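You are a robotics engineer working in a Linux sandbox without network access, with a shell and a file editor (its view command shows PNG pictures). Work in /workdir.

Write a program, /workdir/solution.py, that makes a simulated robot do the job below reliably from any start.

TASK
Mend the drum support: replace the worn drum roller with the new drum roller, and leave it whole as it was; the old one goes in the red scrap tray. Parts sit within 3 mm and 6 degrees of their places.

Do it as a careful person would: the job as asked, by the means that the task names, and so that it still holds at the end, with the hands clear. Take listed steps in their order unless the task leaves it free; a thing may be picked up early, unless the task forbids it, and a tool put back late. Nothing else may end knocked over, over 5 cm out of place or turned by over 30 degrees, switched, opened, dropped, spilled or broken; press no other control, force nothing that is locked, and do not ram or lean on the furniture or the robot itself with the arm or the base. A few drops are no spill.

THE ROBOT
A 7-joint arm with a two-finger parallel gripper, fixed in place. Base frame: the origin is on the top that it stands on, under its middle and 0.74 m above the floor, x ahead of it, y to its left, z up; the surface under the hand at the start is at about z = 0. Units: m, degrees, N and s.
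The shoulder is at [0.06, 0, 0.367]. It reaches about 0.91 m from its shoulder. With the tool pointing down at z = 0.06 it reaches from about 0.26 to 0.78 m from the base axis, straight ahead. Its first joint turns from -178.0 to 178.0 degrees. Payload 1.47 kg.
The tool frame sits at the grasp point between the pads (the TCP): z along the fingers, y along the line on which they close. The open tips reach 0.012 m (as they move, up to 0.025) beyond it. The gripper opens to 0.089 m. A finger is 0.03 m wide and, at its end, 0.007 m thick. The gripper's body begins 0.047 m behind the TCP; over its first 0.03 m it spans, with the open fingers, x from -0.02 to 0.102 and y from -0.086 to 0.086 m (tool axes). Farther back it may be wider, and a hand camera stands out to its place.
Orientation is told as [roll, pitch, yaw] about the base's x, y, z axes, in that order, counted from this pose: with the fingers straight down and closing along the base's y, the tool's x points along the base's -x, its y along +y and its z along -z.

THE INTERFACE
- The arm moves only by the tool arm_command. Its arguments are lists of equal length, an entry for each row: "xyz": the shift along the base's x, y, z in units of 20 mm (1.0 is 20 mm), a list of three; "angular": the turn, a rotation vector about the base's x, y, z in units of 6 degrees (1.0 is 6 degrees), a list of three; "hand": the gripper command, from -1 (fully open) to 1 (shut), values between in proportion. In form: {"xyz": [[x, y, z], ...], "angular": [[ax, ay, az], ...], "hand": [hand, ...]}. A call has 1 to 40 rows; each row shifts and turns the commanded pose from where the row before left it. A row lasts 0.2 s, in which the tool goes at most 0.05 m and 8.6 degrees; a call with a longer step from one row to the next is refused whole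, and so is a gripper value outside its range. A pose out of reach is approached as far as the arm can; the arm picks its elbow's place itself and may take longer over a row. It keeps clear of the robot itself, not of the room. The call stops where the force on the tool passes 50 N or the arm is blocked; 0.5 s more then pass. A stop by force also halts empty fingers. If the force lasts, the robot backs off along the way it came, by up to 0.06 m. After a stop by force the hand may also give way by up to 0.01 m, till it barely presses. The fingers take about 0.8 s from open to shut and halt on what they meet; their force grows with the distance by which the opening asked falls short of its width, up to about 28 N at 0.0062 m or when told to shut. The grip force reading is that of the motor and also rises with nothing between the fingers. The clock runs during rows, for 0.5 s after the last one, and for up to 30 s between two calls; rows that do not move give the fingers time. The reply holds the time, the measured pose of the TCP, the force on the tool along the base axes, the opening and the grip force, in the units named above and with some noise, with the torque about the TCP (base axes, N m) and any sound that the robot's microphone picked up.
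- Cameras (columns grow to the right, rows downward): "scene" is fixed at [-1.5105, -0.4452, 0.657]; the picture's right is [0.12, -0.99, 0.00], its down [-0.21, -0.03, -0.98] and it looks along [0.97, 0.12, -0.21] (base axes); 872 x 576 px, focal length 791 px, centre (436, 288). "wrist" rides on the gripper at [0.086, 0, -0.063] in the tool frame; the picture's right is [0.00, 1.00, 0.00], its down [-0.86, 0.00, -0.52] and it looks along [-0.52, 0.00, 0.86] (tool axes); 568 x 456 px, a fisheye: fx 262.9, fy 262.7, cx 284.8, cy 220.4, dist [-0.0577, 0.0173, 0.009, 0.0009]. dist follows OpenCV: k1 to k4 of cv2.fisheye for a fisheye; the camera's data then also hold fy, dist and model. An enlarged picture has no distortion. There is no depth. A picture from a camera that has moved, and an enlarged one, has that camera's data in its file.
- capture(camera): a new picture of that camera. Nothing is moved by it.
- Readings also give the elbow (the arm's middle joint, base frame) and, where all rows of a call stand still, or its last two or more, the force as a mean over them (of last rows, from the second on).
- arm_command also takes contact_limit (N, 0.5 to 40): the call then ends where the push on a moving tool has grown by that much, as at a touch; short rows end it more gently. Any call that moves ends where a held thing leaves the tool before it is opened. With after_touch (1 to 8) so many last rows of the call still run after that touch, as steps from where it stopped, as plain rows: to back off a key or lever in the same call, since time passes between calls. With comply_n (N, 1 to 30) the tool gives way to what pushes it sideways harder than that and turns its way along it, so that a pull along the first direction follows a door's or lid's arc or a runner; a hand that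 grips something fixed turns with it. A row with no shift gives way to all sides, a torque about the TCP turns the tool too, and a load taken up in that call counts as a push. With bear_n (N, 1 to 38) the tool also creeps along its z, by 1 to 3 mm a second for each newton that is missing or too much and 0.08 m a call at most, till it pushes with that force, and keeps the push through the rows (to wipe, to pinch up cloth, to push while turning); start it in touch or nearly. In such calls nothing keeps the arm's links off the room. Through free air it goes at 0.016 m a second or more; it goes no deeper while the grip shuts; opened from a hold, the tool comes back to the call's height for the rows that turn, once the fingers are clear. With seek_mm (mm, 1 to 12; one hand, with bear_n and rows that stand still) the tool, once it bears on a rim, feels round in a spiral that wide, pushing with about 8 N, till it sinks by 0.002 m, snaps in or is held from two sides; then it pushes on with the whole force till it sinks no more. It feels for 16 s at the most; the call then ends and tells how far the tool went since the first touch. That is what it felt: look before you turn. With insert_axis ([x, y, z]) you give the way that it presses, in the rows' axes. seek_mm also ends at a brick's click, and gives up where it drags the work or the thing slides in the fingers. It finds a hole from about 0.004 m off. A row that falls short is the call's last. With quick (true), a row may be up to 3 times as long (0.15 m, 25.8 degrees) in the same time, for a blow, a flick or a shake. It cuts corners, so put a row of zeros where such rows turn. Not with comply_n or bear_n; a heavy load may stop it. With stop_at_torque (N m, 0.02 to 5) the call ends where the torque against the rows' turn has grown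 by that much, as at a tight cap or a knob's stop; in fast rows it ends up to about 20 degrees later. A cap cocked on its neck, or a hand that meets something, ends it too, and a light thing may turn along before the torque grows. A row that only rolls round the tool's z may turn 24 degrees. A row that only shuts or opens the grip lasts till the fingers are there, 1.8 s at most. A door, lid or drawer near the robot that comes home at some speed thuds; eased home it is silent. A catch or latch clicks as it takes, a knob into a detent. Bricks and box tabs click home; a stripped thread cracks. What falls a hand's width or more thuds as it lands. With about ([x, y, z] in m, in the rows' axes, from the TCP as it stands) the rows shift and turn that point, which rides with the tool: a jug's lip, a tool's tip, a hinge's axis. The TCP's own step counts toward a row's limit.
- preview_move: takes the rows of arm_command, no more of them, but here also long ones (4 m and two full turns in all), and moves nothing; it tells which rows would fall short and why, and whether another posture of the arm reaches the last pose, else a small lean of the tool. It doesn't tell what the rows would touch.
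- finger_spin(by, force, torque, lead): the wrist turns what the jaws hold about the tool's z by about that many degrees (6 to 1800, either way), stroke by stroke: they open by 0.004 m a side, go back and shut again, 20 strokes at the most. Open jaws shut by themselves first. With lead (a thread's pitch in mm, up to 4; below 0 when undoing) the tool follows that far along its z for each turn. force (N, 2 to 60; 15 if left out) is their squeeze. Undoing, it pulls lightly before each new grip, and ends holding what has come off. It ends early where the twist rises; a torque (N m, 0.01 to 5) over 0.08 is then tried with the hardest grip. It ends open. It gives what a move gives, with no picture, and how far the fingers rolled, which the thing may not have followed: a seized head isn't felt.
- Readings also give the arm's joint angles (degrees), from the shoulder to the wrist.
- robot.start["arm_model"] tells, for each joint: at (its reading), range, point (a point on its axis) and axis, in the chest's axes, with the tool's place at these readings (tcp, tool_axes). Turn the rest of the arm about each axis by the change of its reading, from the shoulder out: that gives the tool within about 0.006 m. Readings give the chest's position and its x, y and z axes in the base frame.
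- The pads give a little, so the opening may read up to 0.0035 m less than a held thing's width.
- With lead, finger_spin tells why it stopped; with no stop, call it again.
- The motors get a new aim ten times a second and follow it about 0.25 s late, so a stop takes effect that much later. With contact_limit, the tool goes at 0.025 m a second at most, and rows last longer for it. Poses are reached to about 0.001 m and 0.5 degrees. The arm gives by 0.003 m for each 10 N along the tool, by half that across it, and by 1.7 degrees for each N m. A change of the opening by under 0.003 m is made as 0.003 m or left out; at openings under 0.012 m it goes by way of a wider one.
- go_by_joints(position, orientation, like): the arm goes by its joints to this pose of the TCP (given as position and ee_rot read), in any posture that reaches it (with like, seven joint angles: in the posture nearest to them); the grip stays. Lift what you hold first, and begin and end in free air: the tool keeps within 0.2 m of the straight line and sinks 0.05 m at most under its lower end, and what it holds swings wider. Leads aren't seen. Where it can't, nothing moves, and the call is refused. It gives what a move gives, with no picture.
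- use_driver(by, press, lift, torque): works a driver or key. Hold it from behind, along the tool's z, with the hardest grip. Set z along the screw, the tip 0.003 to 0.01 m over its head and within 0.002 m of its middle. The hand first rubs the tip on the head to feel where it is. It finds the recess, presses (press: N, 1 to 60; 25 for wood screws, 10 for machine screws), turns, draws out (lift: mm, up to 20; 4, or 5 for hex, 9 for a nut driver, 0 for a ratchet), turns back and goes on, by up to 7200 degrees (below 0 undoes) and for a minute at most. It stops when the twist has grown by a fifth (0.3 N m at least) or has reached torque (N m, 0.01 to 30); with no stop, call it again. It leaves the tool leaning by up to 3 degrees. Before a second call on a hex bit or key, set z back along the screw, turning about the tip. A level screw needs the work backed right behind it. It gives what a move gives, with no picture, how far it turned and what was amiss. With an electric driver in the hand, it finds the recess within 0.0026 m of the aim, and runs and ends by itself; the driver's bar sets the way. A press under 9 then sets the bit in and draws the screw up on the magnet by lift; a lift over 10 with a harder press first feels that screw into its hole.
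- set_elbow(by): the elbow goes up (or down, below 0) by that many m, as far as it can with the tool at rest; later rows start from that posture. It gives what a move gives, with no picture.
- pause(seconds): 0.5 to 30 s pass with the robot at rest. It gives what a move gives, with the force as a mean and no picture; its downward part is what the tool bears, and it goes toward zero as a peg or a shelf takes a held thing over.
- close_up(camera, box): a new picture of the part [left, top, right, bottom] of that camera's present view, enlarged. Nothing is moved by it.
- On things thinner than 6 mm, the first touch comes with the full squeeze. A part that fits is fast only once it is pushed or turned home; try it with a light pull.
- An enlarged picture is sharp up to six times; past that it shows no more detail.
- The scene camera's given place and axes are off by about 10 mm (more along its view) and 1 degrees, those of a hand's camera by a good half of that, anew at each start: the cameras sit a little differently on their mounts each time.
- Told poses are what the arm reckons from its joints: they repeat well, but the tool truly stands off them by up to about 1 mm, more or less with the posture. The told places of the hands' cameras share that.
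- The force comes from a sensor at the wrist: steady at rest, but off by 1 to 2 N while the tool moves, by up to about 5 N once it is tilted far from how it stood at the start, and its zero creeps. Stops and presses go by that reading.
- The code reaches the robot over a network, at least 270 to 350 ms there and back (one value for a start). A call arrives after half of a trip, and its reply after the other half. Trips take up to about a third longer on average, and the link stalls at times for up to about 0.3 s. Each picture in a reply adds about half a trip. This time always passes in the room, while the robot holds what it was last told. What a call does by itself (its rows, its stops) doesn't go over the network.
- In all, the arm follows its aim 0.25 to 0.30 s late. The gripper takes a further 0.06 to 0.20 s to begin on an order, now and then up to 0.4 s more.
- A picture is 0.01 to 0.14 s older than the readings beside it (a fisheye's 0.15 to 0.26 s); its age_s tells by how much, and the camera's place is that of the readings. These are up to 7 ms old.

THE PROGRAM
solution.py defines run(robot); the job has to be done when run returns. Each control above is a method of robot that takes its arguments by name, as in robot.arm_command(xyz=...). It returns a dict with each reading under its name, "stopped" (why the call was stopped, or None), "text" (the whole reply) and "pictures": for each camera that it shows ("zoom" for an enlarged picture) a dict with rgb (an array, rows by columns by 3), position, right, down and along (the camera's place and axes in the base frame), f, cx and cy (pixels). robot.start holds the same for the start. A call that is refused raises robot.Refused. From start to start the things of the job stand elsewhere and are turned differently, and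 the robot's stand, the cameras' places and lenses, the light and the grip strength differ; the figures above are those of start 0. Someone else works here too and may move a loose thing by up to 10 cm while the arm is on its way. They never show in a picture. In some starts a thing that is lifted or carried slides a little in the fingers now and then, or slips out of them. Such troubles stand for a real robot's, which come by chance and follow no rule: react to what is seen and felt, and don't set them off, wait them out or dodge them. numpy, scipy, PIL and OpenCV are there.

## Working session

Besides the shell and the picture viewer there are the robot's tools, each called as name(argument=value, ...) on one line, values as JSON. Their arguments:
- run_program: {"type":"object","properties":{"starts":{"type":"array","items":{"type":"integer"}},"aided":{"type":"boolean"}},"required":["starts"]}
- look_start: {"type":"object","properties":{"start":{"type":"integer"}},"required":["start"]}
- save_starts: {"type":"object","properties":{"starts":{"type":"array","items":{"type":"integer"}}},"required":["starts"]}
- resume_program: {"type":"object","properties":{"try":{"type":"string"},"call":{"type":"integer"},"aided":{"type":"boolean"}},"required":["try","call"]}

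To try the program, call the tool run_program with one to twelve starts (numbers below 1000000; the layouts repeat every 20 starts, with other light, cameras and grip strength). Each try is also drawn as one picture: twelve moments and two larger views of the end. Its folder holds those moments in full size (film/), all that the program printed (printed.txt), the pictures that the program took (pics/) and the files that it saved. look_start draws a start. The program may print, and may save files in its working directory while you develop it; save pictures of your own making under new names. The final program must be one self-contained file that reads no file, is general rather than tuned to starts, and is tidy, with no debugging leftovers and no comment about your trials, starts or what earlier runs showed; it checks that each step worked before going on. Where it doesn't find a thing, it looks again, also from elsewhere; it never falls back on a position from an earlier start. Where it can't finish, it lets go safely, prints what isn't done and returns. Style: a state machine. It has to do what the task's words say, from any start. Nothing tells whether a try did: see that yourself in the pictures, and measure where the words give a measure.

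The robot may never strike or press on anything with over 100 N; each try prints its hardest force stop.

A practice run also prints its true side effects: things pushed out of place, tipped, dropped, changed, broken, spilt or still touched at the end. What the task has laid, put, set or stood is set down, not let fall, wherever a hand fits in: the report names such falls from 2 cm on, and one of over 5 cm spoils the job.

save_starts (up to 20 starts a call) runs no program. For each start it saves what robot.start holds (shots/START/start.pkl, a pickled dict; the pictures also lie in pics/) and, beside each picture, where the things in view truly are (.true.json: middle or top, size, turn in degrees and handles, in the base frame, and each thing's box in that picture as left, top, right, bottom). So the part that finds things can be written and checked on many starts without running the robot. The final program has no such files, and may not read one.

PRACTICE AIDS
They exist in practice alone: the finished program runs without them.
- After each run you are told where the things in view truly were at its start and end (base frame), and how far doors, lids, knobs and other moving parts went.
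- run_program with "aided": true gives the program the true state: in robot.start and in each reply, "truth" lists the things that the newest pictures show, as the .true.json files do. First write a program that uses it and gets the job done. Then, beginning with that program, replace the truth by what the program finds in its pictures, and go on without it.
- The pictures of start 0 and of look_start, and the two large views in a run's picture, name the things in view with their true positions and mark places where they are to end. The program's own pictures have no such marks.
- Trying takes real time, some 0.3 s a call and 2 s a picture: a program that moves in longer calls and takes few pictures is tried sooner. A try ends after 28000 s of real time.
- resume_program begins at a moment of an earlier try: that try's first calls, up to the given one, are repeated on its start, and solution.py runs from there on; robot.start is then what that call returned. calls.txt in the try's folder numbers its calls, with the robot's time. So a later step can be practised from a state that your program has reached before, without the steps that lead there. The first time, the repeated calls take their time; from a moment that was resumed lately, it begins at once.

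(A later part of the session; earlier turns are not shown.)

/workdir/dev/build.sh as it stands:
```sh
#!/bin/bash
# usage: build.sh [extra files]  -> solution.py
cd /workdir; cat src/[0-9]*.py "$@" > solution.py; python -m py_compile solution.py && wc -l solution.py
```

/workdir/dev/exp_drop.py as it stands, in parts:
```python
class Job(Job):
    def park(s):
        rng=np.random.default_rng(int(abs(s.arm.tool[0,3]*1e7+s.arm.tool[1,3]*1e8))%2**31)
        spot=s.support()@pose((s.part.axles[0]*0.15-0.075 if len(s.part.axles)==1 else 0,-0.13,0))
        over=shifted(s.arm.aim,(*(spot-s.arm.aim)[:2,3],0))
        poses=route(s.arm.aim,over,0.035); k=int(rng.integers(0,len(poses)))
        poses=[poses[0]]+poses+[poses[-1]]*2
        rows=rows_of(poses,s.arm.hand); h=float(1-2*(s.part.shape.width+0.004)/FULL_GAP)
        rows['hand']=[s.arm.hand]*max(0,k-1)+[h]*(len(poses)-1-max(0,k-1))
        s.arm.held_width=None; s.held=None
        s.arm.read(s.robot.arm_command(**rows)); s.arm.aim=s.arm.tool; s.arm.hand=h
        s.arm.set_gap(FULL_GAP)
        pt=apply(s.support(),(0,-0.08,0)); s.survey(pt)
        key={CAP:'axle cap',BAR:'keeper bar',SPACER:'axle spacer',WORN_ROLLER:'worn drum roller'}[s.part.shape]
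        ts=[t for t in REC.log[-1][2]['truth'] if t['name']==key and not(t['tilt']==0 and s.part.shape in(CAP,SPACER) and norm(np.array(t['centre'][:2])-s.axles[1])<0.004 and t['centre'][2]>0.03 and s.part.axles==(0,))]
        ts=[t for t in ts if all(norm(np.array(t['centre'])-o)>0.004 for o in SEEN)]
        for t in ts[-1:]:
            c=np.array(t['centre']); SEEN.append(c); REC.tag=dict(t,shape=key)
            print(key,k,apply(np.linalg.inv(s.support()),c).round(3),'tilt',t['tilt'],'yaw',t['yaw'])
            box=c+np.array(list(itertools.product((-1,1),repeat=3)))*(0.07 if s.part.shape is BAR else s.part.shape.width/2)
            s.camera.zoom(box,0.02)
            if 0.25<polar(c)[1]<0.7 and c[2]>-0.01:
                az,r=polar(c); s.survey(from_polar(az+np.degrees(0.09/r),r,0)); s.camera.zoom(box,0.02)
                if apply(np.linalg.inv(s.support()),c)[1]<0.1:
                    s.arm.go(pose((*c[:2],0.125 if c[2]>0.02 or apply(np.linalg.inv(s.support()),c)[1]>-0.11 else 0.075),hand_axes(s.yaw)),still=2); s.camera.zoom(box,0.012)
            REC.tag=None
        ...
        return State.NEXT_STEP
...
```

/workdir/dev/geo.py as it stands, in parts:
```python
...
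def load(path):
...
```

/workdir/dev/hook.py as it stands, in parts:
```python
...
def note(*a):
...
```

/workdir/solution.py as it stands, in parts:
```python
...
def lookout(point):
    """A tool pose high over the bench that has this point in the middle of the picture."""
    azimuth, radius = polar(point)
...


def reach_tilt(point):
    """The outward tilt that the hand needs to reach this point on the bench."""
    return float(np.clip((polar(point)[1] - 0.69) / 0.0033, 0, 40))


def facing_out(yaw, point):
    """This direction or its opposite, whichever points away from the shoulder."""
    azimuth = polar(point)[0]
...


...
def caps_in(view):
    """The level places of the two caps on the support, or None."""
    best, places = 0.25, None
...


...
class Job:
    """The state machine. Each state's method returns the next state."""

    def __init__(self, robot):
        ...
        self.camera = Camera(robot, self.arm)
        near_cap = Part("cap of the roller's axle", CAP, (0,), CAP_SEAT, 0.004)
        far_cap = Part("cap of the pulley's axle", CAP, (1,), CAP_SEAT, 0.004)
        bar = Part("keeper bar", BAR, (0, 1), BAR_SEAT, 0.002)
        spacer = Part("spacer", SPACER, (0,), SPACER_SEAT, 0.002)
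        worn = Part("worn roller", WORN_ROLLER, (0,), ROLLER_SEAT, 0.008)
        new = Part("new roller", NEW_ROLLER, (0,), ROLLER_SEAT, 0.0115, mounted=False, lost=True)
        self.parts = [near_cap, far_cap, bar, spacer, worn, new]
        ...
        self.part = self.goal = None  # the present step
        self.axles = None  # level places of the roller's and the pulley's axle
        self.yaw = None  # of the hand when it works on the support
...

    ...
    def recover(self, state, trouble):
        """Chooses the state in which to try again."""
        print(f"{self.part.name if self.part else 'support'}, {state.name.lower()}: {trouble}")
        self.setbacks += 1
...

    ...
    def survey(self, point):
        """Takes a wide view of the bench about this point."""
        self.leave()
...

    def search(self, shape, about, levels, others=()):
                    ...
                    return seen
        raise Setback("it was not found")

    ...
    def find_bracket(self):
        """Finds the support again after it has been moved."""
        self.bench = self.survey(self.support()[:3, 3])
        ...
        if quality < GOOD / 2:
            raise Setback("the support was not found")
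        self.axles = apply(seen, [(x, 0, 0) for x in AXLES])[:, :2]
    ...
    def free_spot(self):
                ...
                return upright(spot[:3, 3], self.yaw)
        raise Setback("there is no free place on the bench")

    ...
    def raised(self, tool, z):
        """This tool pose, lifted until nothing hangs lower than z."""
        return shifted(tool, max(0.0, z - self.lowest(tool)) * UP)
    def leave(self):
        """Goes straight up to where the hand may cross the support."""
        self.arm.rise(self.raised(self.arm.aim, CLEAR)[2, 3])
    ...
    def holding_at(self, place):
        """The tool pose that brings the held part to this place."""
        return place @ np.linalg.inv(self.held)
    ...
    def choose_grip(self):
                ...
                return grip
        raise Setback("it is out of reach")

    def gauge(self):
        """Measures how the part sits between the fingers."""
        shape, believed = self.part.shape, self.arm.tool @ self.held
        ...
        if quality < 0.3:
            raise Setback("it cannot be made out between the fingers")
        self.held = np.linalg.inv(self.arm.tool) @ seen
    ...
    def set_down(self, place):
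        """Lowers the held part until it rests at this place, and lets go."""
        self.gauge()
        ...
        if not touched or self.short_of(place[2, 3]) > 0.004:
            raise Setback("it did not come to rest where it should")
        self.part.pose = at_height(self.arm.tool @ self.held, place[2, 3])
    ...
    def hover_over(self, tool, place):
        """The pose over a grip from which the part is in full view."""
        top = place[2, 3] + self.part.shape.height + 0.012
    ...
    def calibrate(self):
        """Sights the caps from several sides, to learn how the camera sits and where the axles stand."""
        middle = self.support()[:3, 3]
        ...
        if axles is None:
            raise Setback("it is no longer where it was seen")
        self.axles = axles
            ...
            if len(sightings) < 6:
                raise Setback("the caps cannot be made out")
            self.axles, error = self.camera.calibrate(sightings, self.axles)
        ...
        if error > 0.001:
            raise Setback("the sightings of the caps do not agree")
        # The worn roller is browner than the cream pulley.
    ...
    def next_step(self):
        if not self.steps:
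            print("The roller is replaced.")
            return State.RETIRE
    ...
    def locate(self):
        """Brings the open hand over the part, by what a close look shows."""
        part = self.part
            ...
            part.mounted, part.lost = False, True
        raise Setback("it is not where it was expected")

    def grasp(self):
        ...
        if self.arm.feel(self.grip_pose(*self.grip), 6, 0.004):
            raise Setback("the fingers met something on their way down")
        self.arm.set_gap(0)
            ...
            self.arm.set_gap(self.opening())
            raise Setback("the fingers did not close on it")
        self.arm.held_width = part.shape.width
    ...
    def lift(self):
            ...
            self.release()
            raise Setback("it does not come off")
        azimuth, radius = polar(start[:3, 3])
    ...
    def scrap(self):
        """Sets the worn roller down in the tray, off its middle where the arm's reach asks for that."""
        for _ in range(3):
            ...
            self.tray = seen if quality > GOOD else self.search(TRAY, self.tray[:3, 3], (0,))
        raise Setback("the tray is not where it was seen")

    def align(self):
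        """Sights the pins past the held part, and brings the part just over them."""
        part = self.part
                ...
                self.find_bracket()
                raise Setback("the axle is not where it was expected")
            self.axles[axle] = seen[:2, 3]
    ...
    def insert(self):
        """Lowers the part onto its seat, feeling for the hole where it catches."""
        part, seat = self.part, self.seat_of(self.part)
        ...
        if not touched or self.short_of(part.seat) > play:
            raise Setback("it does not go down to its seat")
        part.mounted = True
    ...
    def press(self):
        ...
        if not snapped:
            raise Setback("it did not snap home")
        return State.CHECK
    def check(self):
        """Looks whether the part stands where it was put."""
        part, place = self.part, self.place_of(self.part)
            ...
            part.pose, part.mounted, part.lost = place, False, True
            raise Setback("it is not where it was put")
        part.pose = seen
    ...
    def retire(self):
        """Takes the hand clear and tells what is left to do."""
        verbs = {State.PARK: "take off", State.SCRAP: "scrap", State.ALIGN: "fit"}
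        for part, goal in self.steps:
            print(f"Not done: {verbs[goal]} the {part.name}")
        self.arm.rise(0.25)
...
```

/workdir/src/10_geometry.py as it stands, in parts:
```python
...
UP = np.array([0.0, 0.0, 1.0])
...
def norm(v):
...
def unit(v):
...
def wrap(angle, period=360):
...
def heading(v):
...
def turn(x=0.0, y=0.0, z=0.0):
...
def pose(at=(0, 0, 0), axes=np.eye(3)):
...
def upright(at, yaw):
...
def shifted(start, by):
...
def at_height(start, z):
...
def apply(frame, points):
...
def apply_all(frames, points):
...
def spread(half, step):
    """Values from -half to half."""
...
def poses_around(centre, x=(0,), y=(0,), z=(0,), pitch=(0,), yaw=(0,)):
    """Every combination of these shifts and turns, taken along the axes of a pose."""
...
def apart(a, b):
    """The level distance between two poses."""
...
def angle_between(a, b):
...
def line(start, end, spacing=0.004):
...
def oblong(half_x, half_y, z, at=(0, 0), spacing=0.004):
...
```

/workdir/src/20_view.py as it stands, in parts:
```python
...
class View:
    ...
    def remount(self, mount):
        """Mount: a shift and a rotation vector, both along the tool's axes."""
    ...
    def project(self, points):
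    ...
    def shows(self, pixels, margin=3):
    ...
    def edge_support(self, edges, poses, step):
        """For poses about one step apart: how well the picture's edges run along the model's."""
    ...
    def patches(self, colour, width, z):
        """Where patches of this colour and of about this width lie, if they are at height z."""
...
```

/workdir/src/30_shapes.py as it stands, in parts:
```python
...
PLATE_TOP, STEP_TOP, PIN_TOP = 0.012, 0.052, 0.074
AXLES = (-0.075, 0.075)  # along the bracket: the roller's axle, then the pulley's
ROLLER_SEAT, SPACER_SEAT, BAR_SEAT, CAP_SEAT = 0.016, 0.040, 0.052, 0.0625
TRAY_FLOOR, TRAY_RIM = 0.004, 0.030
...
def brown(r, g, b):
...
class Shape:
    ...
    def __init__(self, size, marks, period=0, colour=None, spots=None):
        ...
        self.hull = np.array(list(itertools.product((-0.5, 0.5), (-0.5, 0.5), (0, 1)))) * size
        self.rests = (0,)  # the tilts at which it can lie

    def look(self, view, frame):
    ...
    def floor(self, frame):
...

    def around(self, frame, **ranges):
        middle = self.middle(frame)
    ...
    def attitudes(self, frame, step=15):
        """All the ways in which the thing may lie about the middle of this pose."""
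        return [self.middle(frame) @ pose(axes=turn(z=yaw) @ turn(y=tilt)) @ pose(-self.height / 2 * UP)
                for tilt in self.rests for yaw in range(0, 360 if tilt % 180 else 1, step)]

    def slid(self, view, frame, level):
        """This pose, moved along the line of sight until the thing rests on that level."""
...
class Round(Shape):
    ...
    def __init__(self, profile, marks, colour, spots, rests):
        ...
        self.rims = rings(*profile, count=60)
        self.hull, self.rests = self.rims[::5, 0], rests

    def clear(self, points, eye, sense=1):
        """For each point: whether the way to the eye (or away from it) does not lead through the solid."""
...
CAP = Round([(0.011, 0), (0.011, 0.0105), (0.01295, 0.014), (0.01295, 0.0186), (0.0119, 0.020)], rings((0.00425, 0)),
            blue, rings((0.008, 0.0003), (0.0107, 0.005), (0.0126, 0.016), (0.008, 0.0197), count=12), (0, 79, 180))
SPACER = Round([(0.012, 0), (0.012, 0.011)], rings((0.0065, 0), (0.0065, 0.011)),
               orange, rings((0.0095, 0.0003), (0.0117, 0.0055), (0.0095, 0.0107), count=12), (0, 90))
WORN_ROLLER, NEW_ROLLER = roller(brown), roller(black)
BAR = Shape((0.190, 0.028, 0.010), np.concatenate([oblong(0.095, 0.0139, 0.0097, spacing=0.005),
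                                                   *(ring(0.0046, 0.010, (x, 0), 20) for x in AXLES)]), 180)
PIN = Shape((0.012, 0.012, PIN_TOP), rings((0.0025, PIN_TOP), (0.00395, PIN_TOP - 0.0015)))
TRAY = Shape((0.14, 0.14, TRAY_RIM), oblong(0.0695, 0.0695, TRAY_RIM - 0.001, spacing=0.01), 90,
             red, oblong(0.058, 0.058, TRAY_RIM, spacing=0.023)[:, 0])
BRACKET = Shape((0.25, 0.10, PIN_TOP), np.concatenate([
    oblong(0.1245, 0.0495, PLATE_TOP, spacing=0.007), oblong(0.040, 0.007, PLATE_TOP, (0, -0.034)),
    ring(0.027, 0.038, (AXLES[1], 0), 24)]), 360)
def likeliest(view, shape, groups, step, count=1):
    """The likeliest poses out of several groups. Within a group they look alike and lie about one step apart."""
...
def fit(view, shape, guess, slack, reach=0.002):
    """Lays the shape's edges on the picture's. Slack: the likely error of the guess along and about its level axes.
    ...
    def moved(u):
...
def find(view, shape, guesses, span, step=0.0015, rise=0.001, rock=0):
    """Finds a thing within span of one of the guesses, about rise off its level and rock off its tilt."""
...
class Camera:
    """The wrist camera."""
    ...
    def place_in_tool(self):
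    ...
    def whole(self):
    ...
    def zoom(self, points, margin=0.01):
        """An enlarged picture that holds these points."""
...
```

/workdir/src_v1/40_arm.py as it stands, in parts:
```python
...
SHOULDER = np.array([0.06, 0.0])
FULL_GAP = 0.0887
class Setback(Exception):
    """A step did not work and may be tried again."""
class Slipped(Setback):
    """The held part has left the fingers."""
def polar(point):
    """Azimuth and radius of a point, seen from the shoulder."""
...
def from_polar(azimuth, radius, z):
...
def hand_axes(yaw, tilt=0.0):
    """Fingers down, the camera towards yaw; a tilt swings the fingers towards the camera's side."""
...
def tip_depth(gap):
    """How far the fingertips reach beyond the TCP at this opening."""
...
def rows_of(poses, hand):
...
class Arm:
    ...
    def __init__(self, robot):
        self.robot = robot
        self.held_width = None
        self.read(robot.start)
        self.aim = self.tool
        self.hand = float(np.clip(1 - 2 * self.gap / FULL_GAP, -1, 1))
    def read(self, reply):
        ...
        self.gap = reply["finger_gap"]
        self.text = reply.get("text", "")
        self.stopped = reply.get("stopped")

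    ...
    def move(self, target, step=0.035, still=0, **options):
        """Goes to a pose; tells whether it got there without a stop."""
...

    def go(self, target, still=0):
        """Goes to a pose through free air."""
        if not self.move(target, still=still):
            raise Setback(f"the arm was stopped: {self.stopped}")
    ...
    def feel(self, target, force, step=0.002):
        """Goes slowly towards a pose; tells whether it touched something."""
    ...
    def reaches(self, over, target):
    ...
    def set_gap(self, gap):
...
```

```bash
cd /workdir && python - <<'E'
import pickle
log=pickle.load(open('runs/010_start28/log.pkl','rb')); print({k:(v if k not in('text','pictures') else '') for k,v in log[209][2].items()})
E
cat > src/50_job.py <<'E'


# ---------------------------------------------------------------- the job

CLEAR = 0.090  # fingertips and held parts cross the support at this height
LOOKOUT = 0.330  # height of the TCP for wide views, well over the leaflet
RIGHTING = 60  # the hand's tilt that turns a tipped part onto its next side
GOOD, SURE = 0.45, 0.7  # qualities of a fit: believed, and beyond doubt
TRIES = 8  # for each step


class State(Enum):
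    FIND_SUPPORT = auto()
    CALIBRATE = auto()
    NEXT_STEP = auto()
    LOCATE = auto()
    GRASP = auto()
    LIFT = auto()
    RIGHT = auto()
    PARK = auto()
    SCRAP = auto()
    ALIGN = auto()
    INSERT = auto()
    PRESS = auto()
    CHECK = auto()
    GIVE_UP = auto()
    RETIRE = auto()


@dataclass(eq=False)
class Part:
    name: str
    shape: Shape
    axles: tuple  # which axles it sits on
    seat: float  # height of its underside there
    bite: float  # height of the fingertips over its underside in a grip
    mounted: bool = True
    pose: np.ndarray = None  # where it was last seen or put
    lost: bool = False

    def tilt(self):
        return angle_between(self.pose[:, 2], UP)

    def tipped(self):
        return self.tilt() > 35


def lookout(point):
    """A tool pose high over the bench that has this point in the middle of the picture."""
    azimuth, radius = polar(point)
    stand = np.clip(radius - 0.02, 0.28, 0.56)
    tilt = np.clip(heading((0.38, radius - stand - 0.086)) + 23, 0, 45)
    return pose(from_polar(azimuth, stand, LOOKOUT), hand_axes(azimuth, tilt))


def reach_tilt(point):
    """The outward tilt that the hand needs to reach this point on the bench."""
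    return float(np.clip((polar(point)[1] - 0.69) / 0.0033, 0, 40))


def facing_out(yaw, point):
    """This direction or its opposite, whichever points away from the shoulder."""
    azimuth = polar(point)[0]
    return azimuth + wrap(yaw - azimuth, 180)


def caps_in(view):
    """The level places of the two caps on the support, or None."""
    best, places = 0.25, None
    for first, second in itertools.permutations(view.patches(blue, CAP.width, CAP_SEAT + 0.014), 2):
        if abs(norm(second - first) - np.ptp(AXLES)) < 0.025:
            frame = at_height(upright((first + second) / 2, heading(second - first)), 0)
            poses = poses_around(frame, spread(0.012, 0.003), spread(0.012, 0.003), yaw=spread(4, 2))
            support = view.edge_support(BRACKET.marks, poses, 0.003).max()
            if support > best:
                best, places = support, np.array([first[:2], second[:2]])
    return places


def candidates(view, shape, point, levels):
    """Rough poses of what may be this thing in a wide view about this point, the likeliest first."""
    if shape in (CAP, SPACER):
        places = view.patches(shape.colour, shape.width, shape.height / 2)
        yield from (at_height(pose(place), 0) for place in sorted(places, key=lambda place: norm(place - point))[:8])
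        return
    step = 0.006 if shape.period else 0.004
    yaws = spread(shape.period / 2, np.degrees(2 * step / shape.length)) if shape.period else (0,)
    span = spread(0.2, step)
    first, *tipped = shape.attitudes(at_height(pose(point), levels[0]), 30)
    for ways in [*([at_height(first, level)] for level in levels), tipped]:
        yield from likeliest(view, shape, [shape.around(way, x=span, y=span, yaw=yaws) for way in ways], step, 3)


def hand_points(gap):
    """Points on the fingers, the gripper's body and the wrist, in the tool frame."""
    tip = tip_depth(gap)
    fingers = [(x, side * (gap / 2 + out), tip - up) for x in (-0.015, 0, 0.015) for side in (-1, 1)
               for out, up in ((0, 0), (0.008, 0), (0.018, 0.025), (0.035, 0.05))]
    body = itertools.product(np.linspace(-0.02, 0.102, 7), spread(0.08, 0.02), [-0.047])
    wrist = itertools.product([-0.045], spread(0.06, 0.02), np.linspace(-0.08, -0.2, 7))
    return np.array([*fingers, *body, *wrist])


class Job:
    """The state machine. Each state's method returns the next state."""

    def __init__(self, robot):
        self.robot = robot
        self.arm = Arm(robot)
        self.camera = Camera(robot, self.arm)
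        roller_cap = Part("cap of the roller's axle", CAP, (0,), CAP_SEAT, 0.004)
        pulley_cap = Part("cap of the pulley's axle", CAP, (1,), CAP_SEAT, 0.004)
        bar = Part("keeper bar", BAR, (0, 1), BAR_SEAT, 0.0025)
        spacer = Part("spacer", SPACER, (0,), SPACER_SEAT, 0.003)
        worn = Part("worn roller", WORN_ROLLER, (0,), ROLLER_SEAT, 0.009)
        new = Part("new roller", NEW_ROLLER, (0,), ROLLER_SEAT, 0.0125, mounted=False, lost=True)
        self.parts = [roller_cap, pulley_cap, bar, spacer, worn, new]
        self.steps = deque([(part, State.PARK) for part in (roller_cap, pulley_cap, bar, spacer)]
                           + [(worn, State.SCRAP)]
                           + [(part, State.ALIGN) for part in (new, spacer, bar, pulley_cap, roller_cap)])
        self.part = self.goal = None  # the present step
        self.setbacks = 0
        self.grip = None  # swing, tilt and offset of the hand on the part
        self.failed_yaws = []  # of grips that did not work in this step
        self.held = None  # the held part's pose in the tool frame
        self.axles = None  # level places of the roller's and the pulley's axle
        self.yaw = None  # of the hand when it works on the support
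        self.bench = None  # a wide view of the bench round the support
        self.taken = []  # points on the bench where something else was seen or felt
        self.tray = None

    def run(self):
        state = State.FIND_SUPPORT
        while state:
            if self.setbacks >= TRIES and state not in (State.GIVE_UP, State.RETIRE):
                state = State.GIVE_UP
            try:
                state = getattr(self, state.name.lower())()
            except (Setback, self.robot.Refused) as trouble:
                state = self.recover(state, trouble)

    def recover(self, state, trouble):
        """Chooses the state in which to try again."""
        print(f"{self.part.name if self.part else 'support'}, {state.name.lower()}: {trouble}")
        self.setbacks += 1
        if isinstance(trouble, Slipped):
            self.part.pose = at_height(self.arm.tool @ self.held, 0)
            self.part.mounted, self.part.lost, self.held = False, True, None
        if state is State.RETIRE:
            return None
        if state is State.GIVE_UP:
            return State.RETIRE
        if self.part is None:
            return State.FIND_SUPPORT
        if self.held is None:
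            return State.LOCATE
        return State.RIGHT if self.part.tipped() else self.goal

    # ------------------------------------------------------------ what is where

    def support(self):
        """The bracket's pose: x runs from the roller to the pulley, y towards the leaflet."""
        return upright((*self.axles.mean(0), 0), heading(self.axles[1] - self.axles[0]))

    def over_support(self, frame):
        return np.all(np.abs(apply(np.linalg.inv(self.support()), frame[:3, 3])[:2]) < (0.14, 0.07))

    def seat_of(self, part):
        along = heading(self.axles[1] - self.axles[0])
        return upright((*self.axles[list(part.axles)].mean(0), part.seat), self.yaw + wrap(along - self.yaw, 180))

    def place_of(self, part):
        return self.seat_of(part) if part.mounted else part.pose

    def obstacles(self):
        """Blocks (pose, half length, half width, rounding, top) round everything known but the present part."""
        support = self.support()
        blocks = [(support @ pose((x, y, 0)), *size) for x, y, *size in (
            (0, 0, 0.125, 0.05, 0, PLATE_TOP), (0, 0.047, 0.125, 0.003, 0, 0.026),  # the plate and its lip
            (AXLES[1], 0, 0, 0, 0.027, SPACER_SEAT), (AXLES[1], 0, 0, 0, 0.012, STEP_TOP),  # the pulley and its spacer
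            (AXLES[0], 0, 0, 0, 0.006, PIN_TOP), (AXLES[1], 0, 0, 0, 0.006, PIN_TOP),
            (0, 0.33, 0.25, 0.13, 0, 0.27))]  # the leaflet
        for part in self.parts:
            if part is not self.part and not part.lost:
                shape, place = part.shape, self.place_of(part)
                size = (shape.length / 2, shape.width / 2, 0) if shape.period else (0, 0, shape.width / 2)
                blocks.append((shape.middle(place), *size, shape.top(place)))
        if self.tray is not None:
            blocks += [(self.tray @ upright((0, 0, 0), side) @ pose((0.067, 0, 0)), 0.003, 0.07, 0, TRAY_RIM)
                       for side in (0, 90, 180, 270)]
        return blocks

    def clearance(self, points):
        """How far these points keep off all obstacles; below 0 if they reach into one."""
        gaps = []
        for frame, half_x, half_y, rounding, top in self.obstacles():
            out = np.abs(apply(np.linalg.inv(frame), points)[:, :2]) - (half_x, half_y)
            beside = norm(np.maximum(out, 0)) + np.minimum(out.max(1), 0) - rounding
            gaps.append(np.maximum(beside, points[:, 2] - top).min())
        return min(gaps)

    def look_at(self, shape, frame, margin=0.015):
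        return self.camera.zoom(apply(frame, shape.hull), margin)

    def sight(self, place, span):
        """Takes a close look at the present part, which should be about this place."""
        shape = self.part.shape
        view = self.look_at(shape, place)
        found = [find(view, shape, [place], span, rise=0.0015)]
        if found[0][1] < SURE and not self.part.mounted:
            ways = [shape.slid(view, way, shape.floor(place)) for way in shape.attitudes(place)]
            found.append(find(view, shape, [place, *ways], span, rise=0.002, rock=6))
        return max(found, key=lambda pair: pair[1])

    def survey(self, point):
        """Takes a wide view of the bench about this point."""
        self.arm.rise(LOOKOUT)
        self.arm.go(lookout(point), still=2)
        return self.camera.whole()

    def search(self, shape, about, levels, others=()):
        """Looks for a thing from ever more lookouts. Others: the middles of known things that look like it."""
        around = [about + 0.2 * turn(z=angle + 25 * self.setbacks)[:, 0] for angle in range(0, 360, 60)]
        for point in [about, *(point for point in around if 0.2 < polar(point)[1] < 0.95)]:
            wide = self.survey(point)
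            self.taken += wide.patches(blue, CAP.width, CAP.height / 2)
            for guess in candidates(wide, shape, point, levels):
                ray = unit(shape.middle(guess)[:3, 3] - wide.origin)
                if all(norm(np.cross(other - wide.origin, ray)) > 0.5 * shape.width for other in others):
                    seen = self.examine(shape, guess, wide.tool)
                    if seen is not None:
                        return seen
        raise Setback("it was not found")

    def examine(self, shape, guess, stand):
        """Sights a thing from two sides. Returns its pose, or None if it is something else, such as a drawing."""
        if apart(stand, self.arm.aim) > 0.01:
            self.arm.go(stand, still=2)
        first = self.look_at(shape, guess, 0.025)
        ways = [shape.slid(first, way, level) for way in shape.attitudes(guess) for level in (0.002, 0.045)]
        seen, quality = find(first, shape, ways, 0.012, rise=0.01, rock=6)
        note('first', shape.width, shape.middle(seen)[:3, 3], angle_between(seen[:, 2], UP), quality)
        if quality < GOOD:
            return None
        swing = np.copysign(15, wrap(polar(seen[:3, 3])[0] - polar(stand[:3, 3])[0]))
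        self.arm.go(upright((*SHOULDER, 0), swing) @ pose((*-SHOULDER, 0)) @ stand, still=2)
        ray = np.array([shape.slid(first, seen, level) for level in np.arange(-0.01, 0.1, 0.001)])
        second = self.camera.zoom(apply_all(ray, shape.hull).reshape(-1, 3))
        guess = likeliest(second, shape, [ray], 0.001)[0]
        seen, quality = find(second, shape, [guess, *shape.attitudes(guess)], 0.003, rock=3)
        note('second', shape.width, shape.middle(seen)[:3, 3], angle_between(seen[:, 2], UP), quality, shape.floor(seen))
        rests = -0.007 < shape.floor(seen) < (PIN_TOP if self.over_support(seen) else 0.025)
        return seen if quality > GOOD and rests else None

    def find_part(self, part):
        others = [other.shape.middle(self.place_of(other))[:3, 3] for other in self.parts
                  if other is not part and other.shape.width == part.shape.width and not other.lost]
        if part.shape is SPACER:
            others.append(np.array([*self.axles[1], SPACER_SEAT + SPACER.height / 2]))
        about = apply(self.support(), (-0.3, 0, 0)) if part.pose is None else part.pose[:3, 3]
        part.pose = self.search(part.shape, about, (0.002, part.seat), others)
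        part.lost = False

    def find_tray(self, about):
        self.tray = at_height(TRAY.middle(self.search(TRAY, about, (0,))), 0)

    def find_bracket(self):
        """Finds the support again after it has been moved."""
        self.bench = self.survey(self.support()[:3, 3])
        span = spread(0.13, 0.005)
        poses = poses_around(self.support(), span, span, yaw=spread(45, 2.25))
        guess = likeliest(self.bench, BRACKET, [poses], 0.005)[0]
        seen, quality = find(self.look_at(BRACKET, guess), BRACKET, [guess], 0.006, rise=0.0003)
        note('bracket', 0, seen, quality)
        if quality < GOOD / 2:
            raise Setback("the support was not found")
        self.axles = apply(seen, [(x, 0, 0) for x in AXLES])[:, :2]
        self.yaw = facing_out(heading(seen[:, 0]), seen[:3, 3])

    def free_spots(self):
        """Bare places within easy reach on the bench in front of the support, with room for the fingers."""
        support, shape = self.support(), self.part.shape

        def tint(points):
            colours = self.bench.colours(self.bench.project(points)) + 4
            return np.log(colours[:, [0, 2]] / colours[:, 1:2])

        bare = np.median(tint(apply(support, oblong(0.14, 0.08, 0)[:, 0])), 0)
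        area = poses_around(pose(), spread(shape.length / 2 + 0.016, 0.008), spread(shape.width / 2 + 0.032, 0.008))
        spots = poses_around(support, spread(0.2, 0.015), np.arange(-0.12, -0.3, -0.015))
        for spot in sorted(spots, key=lambda spot: apart(spot, self.seat_of(self.part))):
            points = apply(spot, area[:, :3, 3])
            if (all(0.22 < polar(point)[1] < 0.75 for point in points[::5]) and 0.28 < polar(spot[:3, 3])[1] < 0.68
                    and all(norm(points - point)[:].min() > 0.016 for point in self.taken)
                    and self.clearance(points) > 0.003 and np.mean(norm(tint(points) - bare) < 0.3) > 0.9):
                yield upright(spot[:3, 3], self.yaw)
        raise Setback("there is no free place on the bench")

    # ------------------------------------------------------------ handling

    def lowest(self, tool):
        """Height of the lowest point of the hand and of what it holds."""
        points = hand_points(self.arm.gap)
        if self.held is not None:
            points = np.concatenate([points, apply(self.held, self.part.shape.hull)])
        return apply(tool, points)[:, 2].min()

    def raised(self, tool, z):
        """This tool pose, lifted until nothing hangs lower than z."""
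        return shifted(tool, max(0.0, z - self.lowest(tool)) * UP)

    def leave(self):
        """Goes straight up to where the hand may cross the support."""
        self.arm.rise(self.raised(self.arm.aim, CLEAR)[2, 3])

    def travel(self, target):
        """Goes up, across and down to a pose, and comes to rest there. From a lookout it feels its way down."""
        self.leave()
        over = self.raised(target, CLEAR)
        if self.arm.aim[2, 3] > LOOKOUT - 0.05:
            self.arm.go(at_height(over, self.arm.aim[2, 3]))
            self.arm.go(over, contact_limit=10)
        elif apart(over, self.arm.aim) > 0.003 and over[2, 3] > target[2, 3] + 0.003:
            self.arm.go(over)
        self.arm.go(target, still=2)

    def holding_at(self, place):
        """The tool pose that brings the held part to this place."""
        return place @ np.linalg.inv(self.held)

    def opening(self):
        return self.part.shape.width + 0.022

    def grip_pose(self, swing, tilt, aside):
        """Swing counts from the part's own direction; aside moves the part across the fingers, from the camera."""
        part, shape = self.part, self.part.shape
        axes, slope = hand_axes(heading(shape.middle(part.pose)[:, 0]) + swing, tilt), np.sin(np.radians(tilt))
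        base, bite = (shape.floor(part.pose), 0.002) if part.tipped() else (part.pose[2, 3], part.bite)
        point = apply(part.pose, shape.waist * UP)
        point[2] = max(base, 0) + bite + 0.015 * abs(slope) - aside * slope
        return pose(point - axes @ (-aside, 0, tip_depth(shape.width)), axes)

    def choose_grip(self):
        """The handiest grip that the arm can reach and that leaves the hand room."""
        part, middle = self.part, self.part.shape.middle(self.part.pose)
        place, own = middle[:3, 3], heading(middle[:, 0])
        azimuth, needed = polar(place)[0], reach_tilt(place)
        wanted = azimuth if part.shape is NEW_ROLLER or needed else self.yaw
        swings = (0, 180) if part.shape.period else wanted - own + spread(96, 12)
        if part.tipped() and part.tilt() < 145:  # with the camera at its head, a tilt of the hand stands it up
            wanted, swings = own if part.shape is CAP else facing_out(own, place), (0, 12, -12, 90, -90, 180)
        if self.goal is State.SCRAP and not part.tipped():
            needed = max(needed, reach_tilt(self.tray[:3, 3]) - 7)

        def best_aside(tilt):
            """A part is held near the corners of the fingertips that are or will be the low ones."""
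            return 0.006 if part.tipped() else 0.011 * np.clip(tilt / 15, -1, 1)

        def cost(grip):
            swing, tilt, aside = grip
            room = self.clearance(apply(self.grip_pose(*grip), hand_points(self.opening())))
            repeats = sum(abs(wrap(own + swing - yaw, 180)) < 20 for yaw in self.failed_yaws)
            return (abs(wrap(own + swing - wanted)) / 40 + abs(tilt - needed) / 8 + abs(aside - best_aside(tilt)) / 0.004
                    + 2000 * max(0.0, 0.002 - room) + 3 * repeats)

        grips = [(swing, tilt, aside) for swing in swings if abs(wrap(own + swing - azimuth)) < 168
                 for tilt in needed + np.array([0, 8, -10, -20]) for aside in (best_aside(tilt), 0.009, -0.009)]
        for grip in sorted(grips, key=cost)[:60]:
            if self.arm.reaches(self.raised(self.grip_pose(*grip), CLEAR), self.grip_pose(*grip)):
                note('grip', part.name, grip, cost(grip))
                return grip
        raise Setback("it is out of reach")

    def hover_over(self, tool, place):
        """The pose over a grip from which the part is in full view."""
        return self.raised(tool, max(self.part.shape.top(place) + 0.012, CLEAR if self.over_support(place) else 0.04))

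    def gauge(self):
        """Measures how the part sits between the fingers."""
        shape, believed = self.part.shape, self.arm.tool @ self.held
        view = self.look_at(shape, believed, 0.012)
        slack = np.array([0.002, 0.0005, 0.002, 0.5, 3, 0.5 if shape.period else 0])
        pitches = spread(20, 2 if shape.period else 5)
        poses = shape.around(believed, x=spread(0.015, 0.0015), z=spread(0.012, 0.0015), pitch=pitches)
        fits = [fit(view, shape, guess, slack) for guess in (believed, *likeliest(view, shape, [poses], 0.0015))]
        seen, quality = fits[1] if fits[1][1] > fits[0][1] + 0.05 else fits[0]
        note('gauge', self.part.name, np.linalg.inv(believed) @ seen, quality, fits[0][1], fits[1][1])
        if quality < 0.3:
            raise Setback("it cannot be made out between the fingers")
        self.held = np.linalg.inv(self.arm.tool) @ seen

    def short_of(self, z):
        """How far the held part's underside is over this height."""
        return (self.arm.tool @ self.held)[2, 3] - z

    def set_down(self, place):
        """Lowers the held part until it rests at this place, and lets go."""
        self.gauge()
        touched = (self.arm.feel(self.holding_at(shifted(place, 0.008 * UP)), 4, 0.005)
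                   or self.arm.feel(self.holding_at(shifted(place, -0.005 * UP)), 3))
        note('down', self.part.name, self.short_of(place[2, 3]), touched)
        if not touched or self.short_of(place[2, 3]) > 0.004:
            self.taken += [apply(place, (x, 0, 0)) for x in spread(self.part.shape.length / 2, 0.03)]
            raise Setback("it did not come to rest where it should")
        self.part.pose = at_height(self.arm.tool @ self.held, place[2, 3])
        self.release()

    def release(self):
        self.held = None
        self.arm.set_gap(self.part.shape.width + 0.012)

    # ------------------------------------------------------------ states

    def find_support(self):
        self.axles = caps_in(self.camera.first) if not self.setbacks else None
        self.arm.rise(0.42)
        for azimuth, radius in itertools.product((0, 40, -40, 80, -80), (0.45, 0.7)):
            if self.axles is not None:
                break
            self.arm.swing(at_height(lookout(from_polar(azimuth, radius, 0)), 0.38))
            self.axles = caps_in(self.camera.whole())
        if self.axles is None:
            raise Setback("it was not found")
        return State.CALIBRATE

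    def calibrate(self):
        """Sights the caps from several sides, to learn how the camera sits and where the axles stand."""
        middle = self.support()[:3, 3]
        self.arm.swing(at_height(lookout(middle), 0.36))
        self.bench = self.survey(middle)
        axles = caps_in(self.bench)
        if axles is None:
            raise Setback("it is no longer where it was seen")
        self.axles = axles
        support = self.support()
        self.yaw = facing_out(heading(support[:, 0]), support[:3, 3])
        views = []
        for swing, back, z in ((0, 0.03, 0.25), (70, 0, 0.2), (-70, 0, 0.2), (0, 0, 0.17)):
            axes = hand_axes(self.yaw + swing)
            self.arm.go(pose(apply(support, (0, 0, z)) - back * axes[:, 0], axes), still=2)
            views.append(self.camera.zoom(np.column_stack([self.axles, [PIN_TOP] * 2]), 0.035))
        for span, step, rise, least in ((0.027, 0.0015, 0.008, 0), (0.005, 0.001, 0.003, 0.3),
                                        (0.002, 0.001, 0.002, GOOD)):
            found = [(view, axle, *find(view, CAP, [pose((*self.axles[axle], CAP_SEAT))], span, step, rise))
                     for view in views for axle in (0, 1)]
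            sightings = [(view, axle, cap) for view, axle, cap, quality in found if quality > least]
            if len(sightings) < 6:
                raise Setback("the caps cannot be made out")
            self.axles, error = self.camera.calibrate(sightings, self.axles)
            note('cal', self.camera.first.mount, self.axles, error, [quality for *_, quality in found])
            for view in (self.bench, *views):
                view.remount(self.camera.first.mount)
        if error > 0.001:
            raise Setback("the sightings of the caps do not agree")
        # The worn roller is browner than the cream pulley.
        rims = [apply(self.support(), [(x + along, across, 0.038) for along in spread(0.008, 0.002)
                                       for across in (-0.021, 0.021)]) for x in AXLES]
        tones = [np.median(brown(*(views[0].colours(views[0].project(rim)) + 4).T)) for rim in rims]
        note('tones', tones)
        if tones[1] > tones[0]:
            self.axles = self.axles[::-1].copy()
        return State.NEXT_STEP

    def next_step(self):
        if self.part is not None:
            self.steps.popleft()
        if not self.steps:
            print("The roller is replaced.")
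            return State.RETIRE
        (self.part, self.goal), self.setbacks, self.failed_yaws = self.steps[0], 0, []
        return State.LOCATE

    def locate(self):
        """Brings the open hand over the part, by what a close look shows."""
        part = self.part
        self.arm.set_gap(self.opening())
        if self.goal is State.SCRAP and self.tray is None:
            self.find_tray(apply(self.support(), (0.28, 0, 0)))
        if part.lost:
            self.find_part(part)
        part.pose = self.place_of(part)
        for _ in range(3):
            self.grip = self.choose_grip()
            self.travel(self.hover_over(self.grip_pose(*self.grip), part.pose))
            seen, quality = self.sight(part.pose, 0.012)
            note('locate', part.name, np.linalg.inv(part.pose) @ seen, quality)
            if quality < GOOD:
                break
            expected, part.pose = part.pose, seen
            if apart(seen, expected) < 0.004 and angle_between(seen[:, 2], expected[:, 2]) < 20:
                self.arm.go(self.hover_over(self.grip_pose(*self.grip), seen))
                return State.GRASP
        if part.mounted and self.setbacks < 2:
            self.find_bracket()
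        else:
            part.mounted, part.lost = False, True
        raise Setback("it is not where it was expected")

    def grasp(self):
        part, yaw = self.part, heading(self.arm.aim[:, 1]) + 90
        self.failed_yaws.append(yaw)
        if self.arm.feel(self.grip_pose(*self.grip), 6, 0.004):
            raise Setback("the fingers met something on their way down")
        self.arm.set_gap(0)
        note('grasp', part.name, self.arm.gap, self.arm.force)
        if not (0.008 if part.tipped() else part.shape.width - 0.004) < self.arm.gap < part.shape.width + 0.004:
            raise Setback("the fingers did not close on it")
        self.failed_yaws.pop()
        self.arm.held_width = self.arm.gap
        self.held = np.linalg.inv(self.arm.tool) @ (part.pose if part.tipped() else upright(part.pose[:3, 3], yaw))
        if not part.tipped():
            self.held[1, 3] = 0  # the fingers have centred it
        return State.LIFT

    def lift(self):
        """Draws the part straight up. The support is loose, so what sits tight is freed by short tugs."""
        start = self.arm.aim
        for tug in (0.016, 0.025, 0.04):
            self.arm.go(shifted(start, tug * UP), still=2)
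            note('tug', self.part.name, self.arm.force, self.arm.sounds.count('pop'))
            if self.arm.force[2] > -7:
                break
            self.arm.move(start, 0.003)
            if self.part.shape is CAP and self.part.mounted and self.goal is State.ALIGN:  # it is fast after all
                self.release()
                return State.NEXT_STEP
        else:
            self.release()
            raise Setback("it does not come off")
        azimuth, radius = polar(start[:3, 3])
        if radius < 0.28 and not self.part.mounted:  # come out from under the robot's stand first
            self.arm.go(pose(from_polar(azimuth, 0.29, start[2, 3] + 0.02), start[:3, :3]))
        self.part.mounted = False
        self.leave()
        return State.RIGHT if self.part.tipped() else self.goal

    def right(self):
        """Tilts a part that was found tipped over, and lets it settle on the bench."""
        middle = self.part.shape.middle(self.held)[:3, 3]
        for spot, swing in ((spot, swing) for spot in self.free_spots() for swing in (0, 35, -35)):
            azimuth, radius = polar(spot[:3, 3])
            axes = hand_axes(azimuth + swing, RIGHTING)
            tool = self.raised(pose(spot[:3, 3] - axes @ middle, axes), 0)
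            if (radius > 0.45 and self.clearance(apply(tool, hand_points(self.opening()))) > 0.008
                    and self.arm.reaches(self.raised(tool, CLEAR), tool)):
                break
        self.travel(shifted(tool, 0.02 * UP))
        self.arm.feel(shifted(tool, -0.006 * UP), 3)
        note('right', self.part.name, spot, swing, self.lowest(self.arm.tool))
        self.release()
        self.leave()
        self.part.pose = spot
        self.setbacks += 1
        return State.LOCATE

    def park(self):
        spot = next(self.free_spots())
        self.travel(self.holding_at(shifted(spot, 0.03 * UP)))
        self.set_down(spot)
        return State.CHECK

    def scrap(self):
        """Sets the worn roller down in the tray, off its middle where the arm's reach asks for that."""
        for _ in range(3):
            azimuth, radius = polar(self.tray[:3, 3])
            radius += np.clip(np.clip(radius, 0.24, 0.68) - radius, -0.022, 0.022)
            place = upright(from_polar(azimuth, radius, TRAY_FLOOR), azimuth)
            self.travel(self.holding_at(upright(from_polar(azimuth, max(radius, 0.23), 0.11), azimuth)))
            seen, quality = find(self.look_at(TRAY, self.tray), TRAY, [self.tray], 0.02, 0.002, 0.0005)
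            note('tray', 0, np.linalg.inv(self.tray) @ seen, quality)
            if quality > GOOD / 2 and apart(seen, self.tray) < 0.005:
                self.arm.go(self.holding_at(at_height(place, TRAY_RIM + 0.01)), still=2)
                self.set_down(place)
                return State.CHECK
            if quality > GOOD:
                self.tray = seen
            else:
                self.find_tray(self.tray[:3, 3])
        raise Setback("the tray is not where it was seen")

    def align(self):
        """Sights the pins past the held part, and brings the part just over them."""
        part = self.part
        for axle in part.axles:
            long = part.shape is BAR
            tool = self.holding_at(at_height(self.seat_of(part), 0.12 if long else CLEAR))
            eye, ray = apply(tool, self.camera.place_in_tool()), tool[:3, :3] @ (-0.2, 0.3 * long, 1)
            aimed = eye + ray * (PIN_TOP - eye[2]) / ray[2]
            self.travel(shifted(tool, (*self.axles[axle] - aimed[:2], 0)))
            guess = pose((*self.axles[axle], 0))
            view = self.camera.zoom(apply(guess, [PIN_TOP * UP]))
            seen, quality = find(view, PIN, [guess], 0.008, 0.0005, 0.0002)
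            note('pin', part.name, np.linalg.inv(guess) @ seen, quality)
            if quality < GOOD:
                self.find_bracket()
                raise Setback("the axle is not where it was expected")
            self.axles[axle] = seen[:2, 3]
        self.travel(self.holding_at(at_height(self.seat_of(part), CLEAR)))
        self.gauge()
        return State.INSERT

    def insert(self):
        """Lowers the part onto its seat, feeling for the hole where it catches."""
        part, seat = self.part, self.seat_of(self.part)
        play = 0.004 if part.shape is CAP else 0.0025
        self.arm.sounds = ""
        self.arm.go(self.holding_at(at_height(seat, PIN_TOP + 0.006)))
        stops = [z for z in (PIN_TOP + 0.003, STEP_TOP + 0.004, STEP_TOP + 0.002) if z > part.seat + 0.004]
        for z in [*stops, part.seat - 0.004]:
            touched = self.arm.feel(self.holding_at(at_height(seat, z)), 4)
            note('insert', part.name, z, touched, self.short_of(part.seat), (self.arm.tool @ self.held - seat)[:2, 3], self.arm.force)
            if touched and self.short_of(part.seat) > play:
                self.arm.follow([self.arm.aim] * 3, bear_n=6, seek_mm=3, insert_axis=[0, 0, -1])
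                note('seek', part.name, self.short_of(part.seat), (self.arm.tool @ self.held - seat)[:2, 3], self.arm.force, self.arm.stopped)
            if touched:
                break
        if not touched or self.short_of(part.seat) > play:
            raise Setback("it does not go down to its seat")
        part.mounted = True
        self.release()
        return State.PRESS if part.shape is CAP else State.CHECK

    def press(self):
        """Presses a cap home with the shut fingers, no harder than it takes."""
        over = pose((*self.seat_of(self.part)[:2, 3], CLEAR + tip_depth(0)), hand_axes(self.yaw))
        self.travel(over)
        self.arm.set_gap(0)
        for force in (27, 39):
            if "snap" not in self.arm.sounds:
                self.arm.feel(shifted(over, -0.03 * UP), force, 0.001)
                note('press', self.part.name, force, self.arm.sounds, self.arm.force)
        self.arm.go(over)
        if "snap" not in self.arm.sounds:
            raise Setback("it did not snap home")
        return State.NEXT_STEP

    def check(self):
        """Looks whether the part stands where it was put."""
        part, place = self.part, self.place_of(self.part)
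        self.arm.go(self.hover_over(self.arm.aim, place), still=2)
        seen, quality = self.sight(place, 0.009)
        note('check', part.name, np.linalg.inv(place) @ seen, quality)
        if quality < GOOD or norm((seen - place)[:3, 3]) > (0.003 if part.mounted else 0.012):
            part.pose, part.mounted, part.lost = place, False, True
            raise Setback("it is not where it was put")
        part.pose = seen
        return State.NEXT_STEP

    def give_up(self):
        """Puts down what is held. A dropped part gets another chance once the support is stripped."""
        goals = [goal for _, goal in self.steps]
        if self.held is not None:
            spot = next(self.free_spots())
            tool = self.raised(pose(spot[:3, 3], self.arm.aim[:3, :3]), 0)
            self.travel(shifted(tool, 0.03 * UP))
            self.arm.feel(shifted(tool, -0.01 * UP), 3)
            self.release()
        elif self.goal is State.PARK and not self.part.mounted and State.SCRAP in goals:
            self.steps.insert(goals.index(State.SCRAP) + 1, self.steps[0])
            self.part.lost, self.setbacks = True, 0
            return State.NEXT_STEP
        return State.RETIRE

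    def retire(self):
        """Takes the hand clear and tells what is left to do."""
        verbs = {State.PARK: "take off", State.SCRAP: "scrap", State.ALIGN: "fit"}
        for part, goal in self.steps:
            print(f"Not done: {verbs[goal]} the {part.name}")
        self.arm.rise(0.25)


def run(robot):
    Job(robot).run()
E
python - <<'E'
s=open('/workdir/src/30_shapes.py').read()
s=s.replace('''        self.rests = (0,)  # the tilts at which it can lie
''','''        self.waist = self.height / 2  # the height at which the fingers bear on it
        self.rests = (0,)  # the tilts at which it can lie
''')
s=s.replace('''    def around(self''','''    def top(self, frame):
        return apply(frame, self.hull)[:, 2].max()

    def around(self''')
s=s.replace('''        return [self.middle(frame) @ pose(axes=turn(z=yaw) @ turn(y=tilt)) @ pose(-self.height / 2 * UP)
                for tilt in self.rests for yaw in range(0, 360 if tilt % 180 else 1, step)]
''','''        yaws = {0: [0], 90: range(-90, 90, step), 180: [0]}
        return [self.middle(frame) @ pose(axes=turn(z=yaw) @ turn(y=tilt)) @ pose(-self.height / 2 * UP)
                for tilt in self.rests for yaw in yaws.get(tilt, range(0, 360, step))]
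''')
s=s.replace('''        self.hull, self.rests = self.rims[::5, 0], rests
''','''        self.hull, self.rests = self.rims[::5, 0], rests
        self.waist = np.mean([z for r, z in profile if r == radius])
''')
open('/workdir/src/30_shapes.py','w').write(s)
a=open('/workdir/src/40_arm.py').read()
a=a.replace('''        self.held_width = None
        self.read(robot.start)''','''        self.held_width = None
        self.sounds = ""
        self.read(robot.start)''')
a=a.replace('''        self.text = reply.get("text", "")
''','''        self.sounds += "".join(line for line in reply.get("text", "").splitlines() if line.startswith("heard"))
''')
a=a.replace('''    def go(self, target, still=0):''','''    def go(self, target, **options):''').replace("if not self.move(target, still=still):","if not self.move(target, **options):")
open('/workdir/src/40_arm.py','w').write(a)
j=open('/workdir/src/50_job.py').read().replace("norm(points - point)[:].min()","norm(points - point).min()")
open('/workdir/src/50_job.py','w').write(j)
E
cat > dev/fake_slip.py <<'E'

# ---- development: let parts go at random moments
class Arm(Arm):
    fuse=None; rng=None; count=0
    def follow(s,poses,**options):
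        if s.rng is None: s.rng=np.random.default_rng(int(abs(s.tool[0,3]*1e7+s.tool[1,3]*1e8+s.force[0]*1e3))%2**31+SALT)
        if not s.held_width: s.fuse=None
        elif s.fuse is None:
            p=CHANCE.get(round(s.held_width*1000) if s.held_width<0.04 else 57,0.1)*(0.4 if s.count>=2 else 1)*(s.count<4)
            s.fuse=int(s.rng.integers(4,16)) if s.rng.random()<p else 10**6
        n=len(poses)-1
        if s.fuse is not None and not options and s.fuse<n and poses[s.fuse+1][2,3]>0.045:
            k=max(s.fuse,0); rows=rows_of(poses[:k+3],s.hand); h=float(1-2*(s.held_width+0.005)/FULL_GAP)
            rows['hand']=[s.hand]*k+[h]*(len(rows['hand'])-k)
            s.read(s.robot.arm_command(**rows)); s.aim=s.tool; s.hand=h; s.held_width=None; s.fuse=None; s.count+=1
            raise Slipped('let go on purpose')
        if s.fuse is not None: s.fuse=max(s.fuse-n,0)
        super().follow(poses,**options)
SALT=0
CHANCE={25:0.45,26:0.45,23:0.4,24:0.4,28:0.25,57:0.3}
E
dev/build.sh dev/hook.py
```

```text
{'stopped': None, 'text': '', 'clock': 346.9, 'position': [0.5557, 0.2159, 0.1065], 'ee_rot': [0.8, -0.6, 177.3], 'wrist_force': [-13.1, -6.2, 29.6], 'moment': [-0.18, 0.39, 0.04], 'finger_gap': 0.0, 'finger_force': 18.0, 'joint angles': [4.8, 35.0, 20.0, 110.1, -18.9, 39.1, 39.2], 'elbow': [0.266, 0.0349, 0.579], "joints allow a turn about the tool's z of": [180.0, -240.0], 'chest position': [-0.0002, 0.0, 0.367], 'chest axes': [[1.0, 0.0, 0.0006], [0.0, 1.0, 0.0002], [-0.0006, -0.0002, 1.0]], 'heard': 'snap', 'pictures': '', 'tag': None}
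1299 solution.py
```

run_program(starts=[30,26])

```text
start 30: the program ran to its end; ended at 434 s after 247 calls; force stops 0; side effects: none; picture: runs/014_start30/film.png
truly, at the start (base frame, m): support bracket middle [0.38, 0.278, 0.037], turned -142.0 degrees; new drum roller middle [0.655, 0.534, 0.016], turned -128.0 degrees; idler pulley middle [0.321, 0.232, 0.028], turned -142.0 degrees; keeper bar middle [0.38, 0.278, 0.057], turned -142.0 degrees; axle cap middle [0.44, 0.324, 0.073], turned -142.0 degrees; axle cap middle [0.321, 0.232, 0.073], turned -142.0 degrees; worn drum roller middle [0.44, 0.324, 0.028], turned -142.0 degrees; red scrap tray top [0.225, 0.081, 0.004], turned -105.0 degrees; drum support leaflet middle [0.681, 0.102, 0.133], turned -136.0 degrees; scrap tray middle [0.225, 0.081, 0.015], turned -105.0 degrees
truly, at the end (base frame, m): support bracket middle [0.38, 0.278, 0.037], turned -142.0 degrees; new drum roller middle [0.439, 0.325, 0.028], turned -131.0 degrees; idler pulley middle [0.321, 0.232, 0.028], turned -142.0 degrees; keeper bar middle [0.38, 0.278, 0.057], turned -142.0 degrees; axle cap middle [0.439, 0.324, 0.073], turned -142.0 degrees; axle cap middle [0.321, 0.232, 0.073], turned -143.0 degrees; worn drum roller middle [0.245, 0.091, 0.016], turned -149.0 degrees; red scrap tray top [0.225, 0.081, 0.004], turned -105.0 degrees; drum support leaflet middle [0.681, 0.102, 0.133], turned -136.0 degrees; spares tray middle [0.672, 0.458, 0.007], turned -128.0 degrees; scrap tray middle [0.225, 0.081, 0.015], turned -105.0 degrees
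truly, parts that move: brown mailing carton right bottom flap turns from 90 (shut) to 0 (open) degrees: -0 at the start, -0 to -0 on the way, -0 at the end; brown mailing carton back bottom flap turns from 90 (shut) to 0 (open) degrees: 0 at the start, 0 to 0 on the way, 0 at the end; brown mailing carton front bottom flap turns from 90 (shut) to 0 (open) degrees: 0 at the start, 0 to 0 on the way, 0 at the end; brown mailing carton left bottom flap turns from 90 (shut) to 0 (open) degrees: 0 at the start, 0 to 0 on the way, 0 at the end
worn roller, lift: it slipped out of the fingers
The roller is replaced.

start 26: the program ran to its end; ended at 431 s after 248 calls; force stops 0; side effects: none; picture: runs/014_start26/film.png
truly, at the start (base frame, m): support bracket middle [0.468, -0.239, 0.037], turned 156.0 degrees; new drum roller middle [0.794, -0.243, 0.016], turned 180.0 degrees; idler pulley middle [0.399, -0.208, 0.028], turned 156.0 degrees; keeper bar middle [0.468, -0.239, 0.057], turned 156.0 degrees; axle cap middle [0.536, -0.269, 0.073], turned 156.0 degrees; axle cap middle [0.399, -0.208, 0.073], turned 156.0 degrees; worn drum roller middle [0.536, -0.269, 0.028], turned 156.0 degrees; red scrap tray top [0.178, -0.272, 0.004], turned 176.0 degrees; scrap tray middle [0.178, -0.272, 0.015], turned 176.0 degrees; drum support leaflet middle [0.495, -0.545, 0.133], turned 179.0 degrees
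truly, at the end (base frame, m): support bracket middle [0.467, -0.239, 0.037], turned 156.0 degrees; new drum roller middle [0.536, -0.269, 0.028], turned 174.0 degrees; idler pulley middle [0.398, -0.209, 0.028], turned 156.0 degrees; keeper bar middle [0.468, -0.239, 0.057], turned 156.0 degrees; axle cap middle [0.536, -0.269, 0.073], turned 164.0 degrees; axle cap middle [0.398, -0.209, 0.073], turned 168.0 degrees; worn drum roller middle [0.176, -0.271, 0.016], turned 113.0 degrees; red scrap tray top [0.178, -0.272, 0.004], turned 176.0 degrees; drum support leaflet middle [0.495, -0.545, 0.133], turned 179.0 degrees; spares tray middle [0.743, -0.303, 0.007], turned 180.0 degrees; scrap tray middle [0.178, -0.272, 0.015], turned 176.0 degrees
keeper bar, lift: it slipped out of the fingers
The roller is replaced.
```

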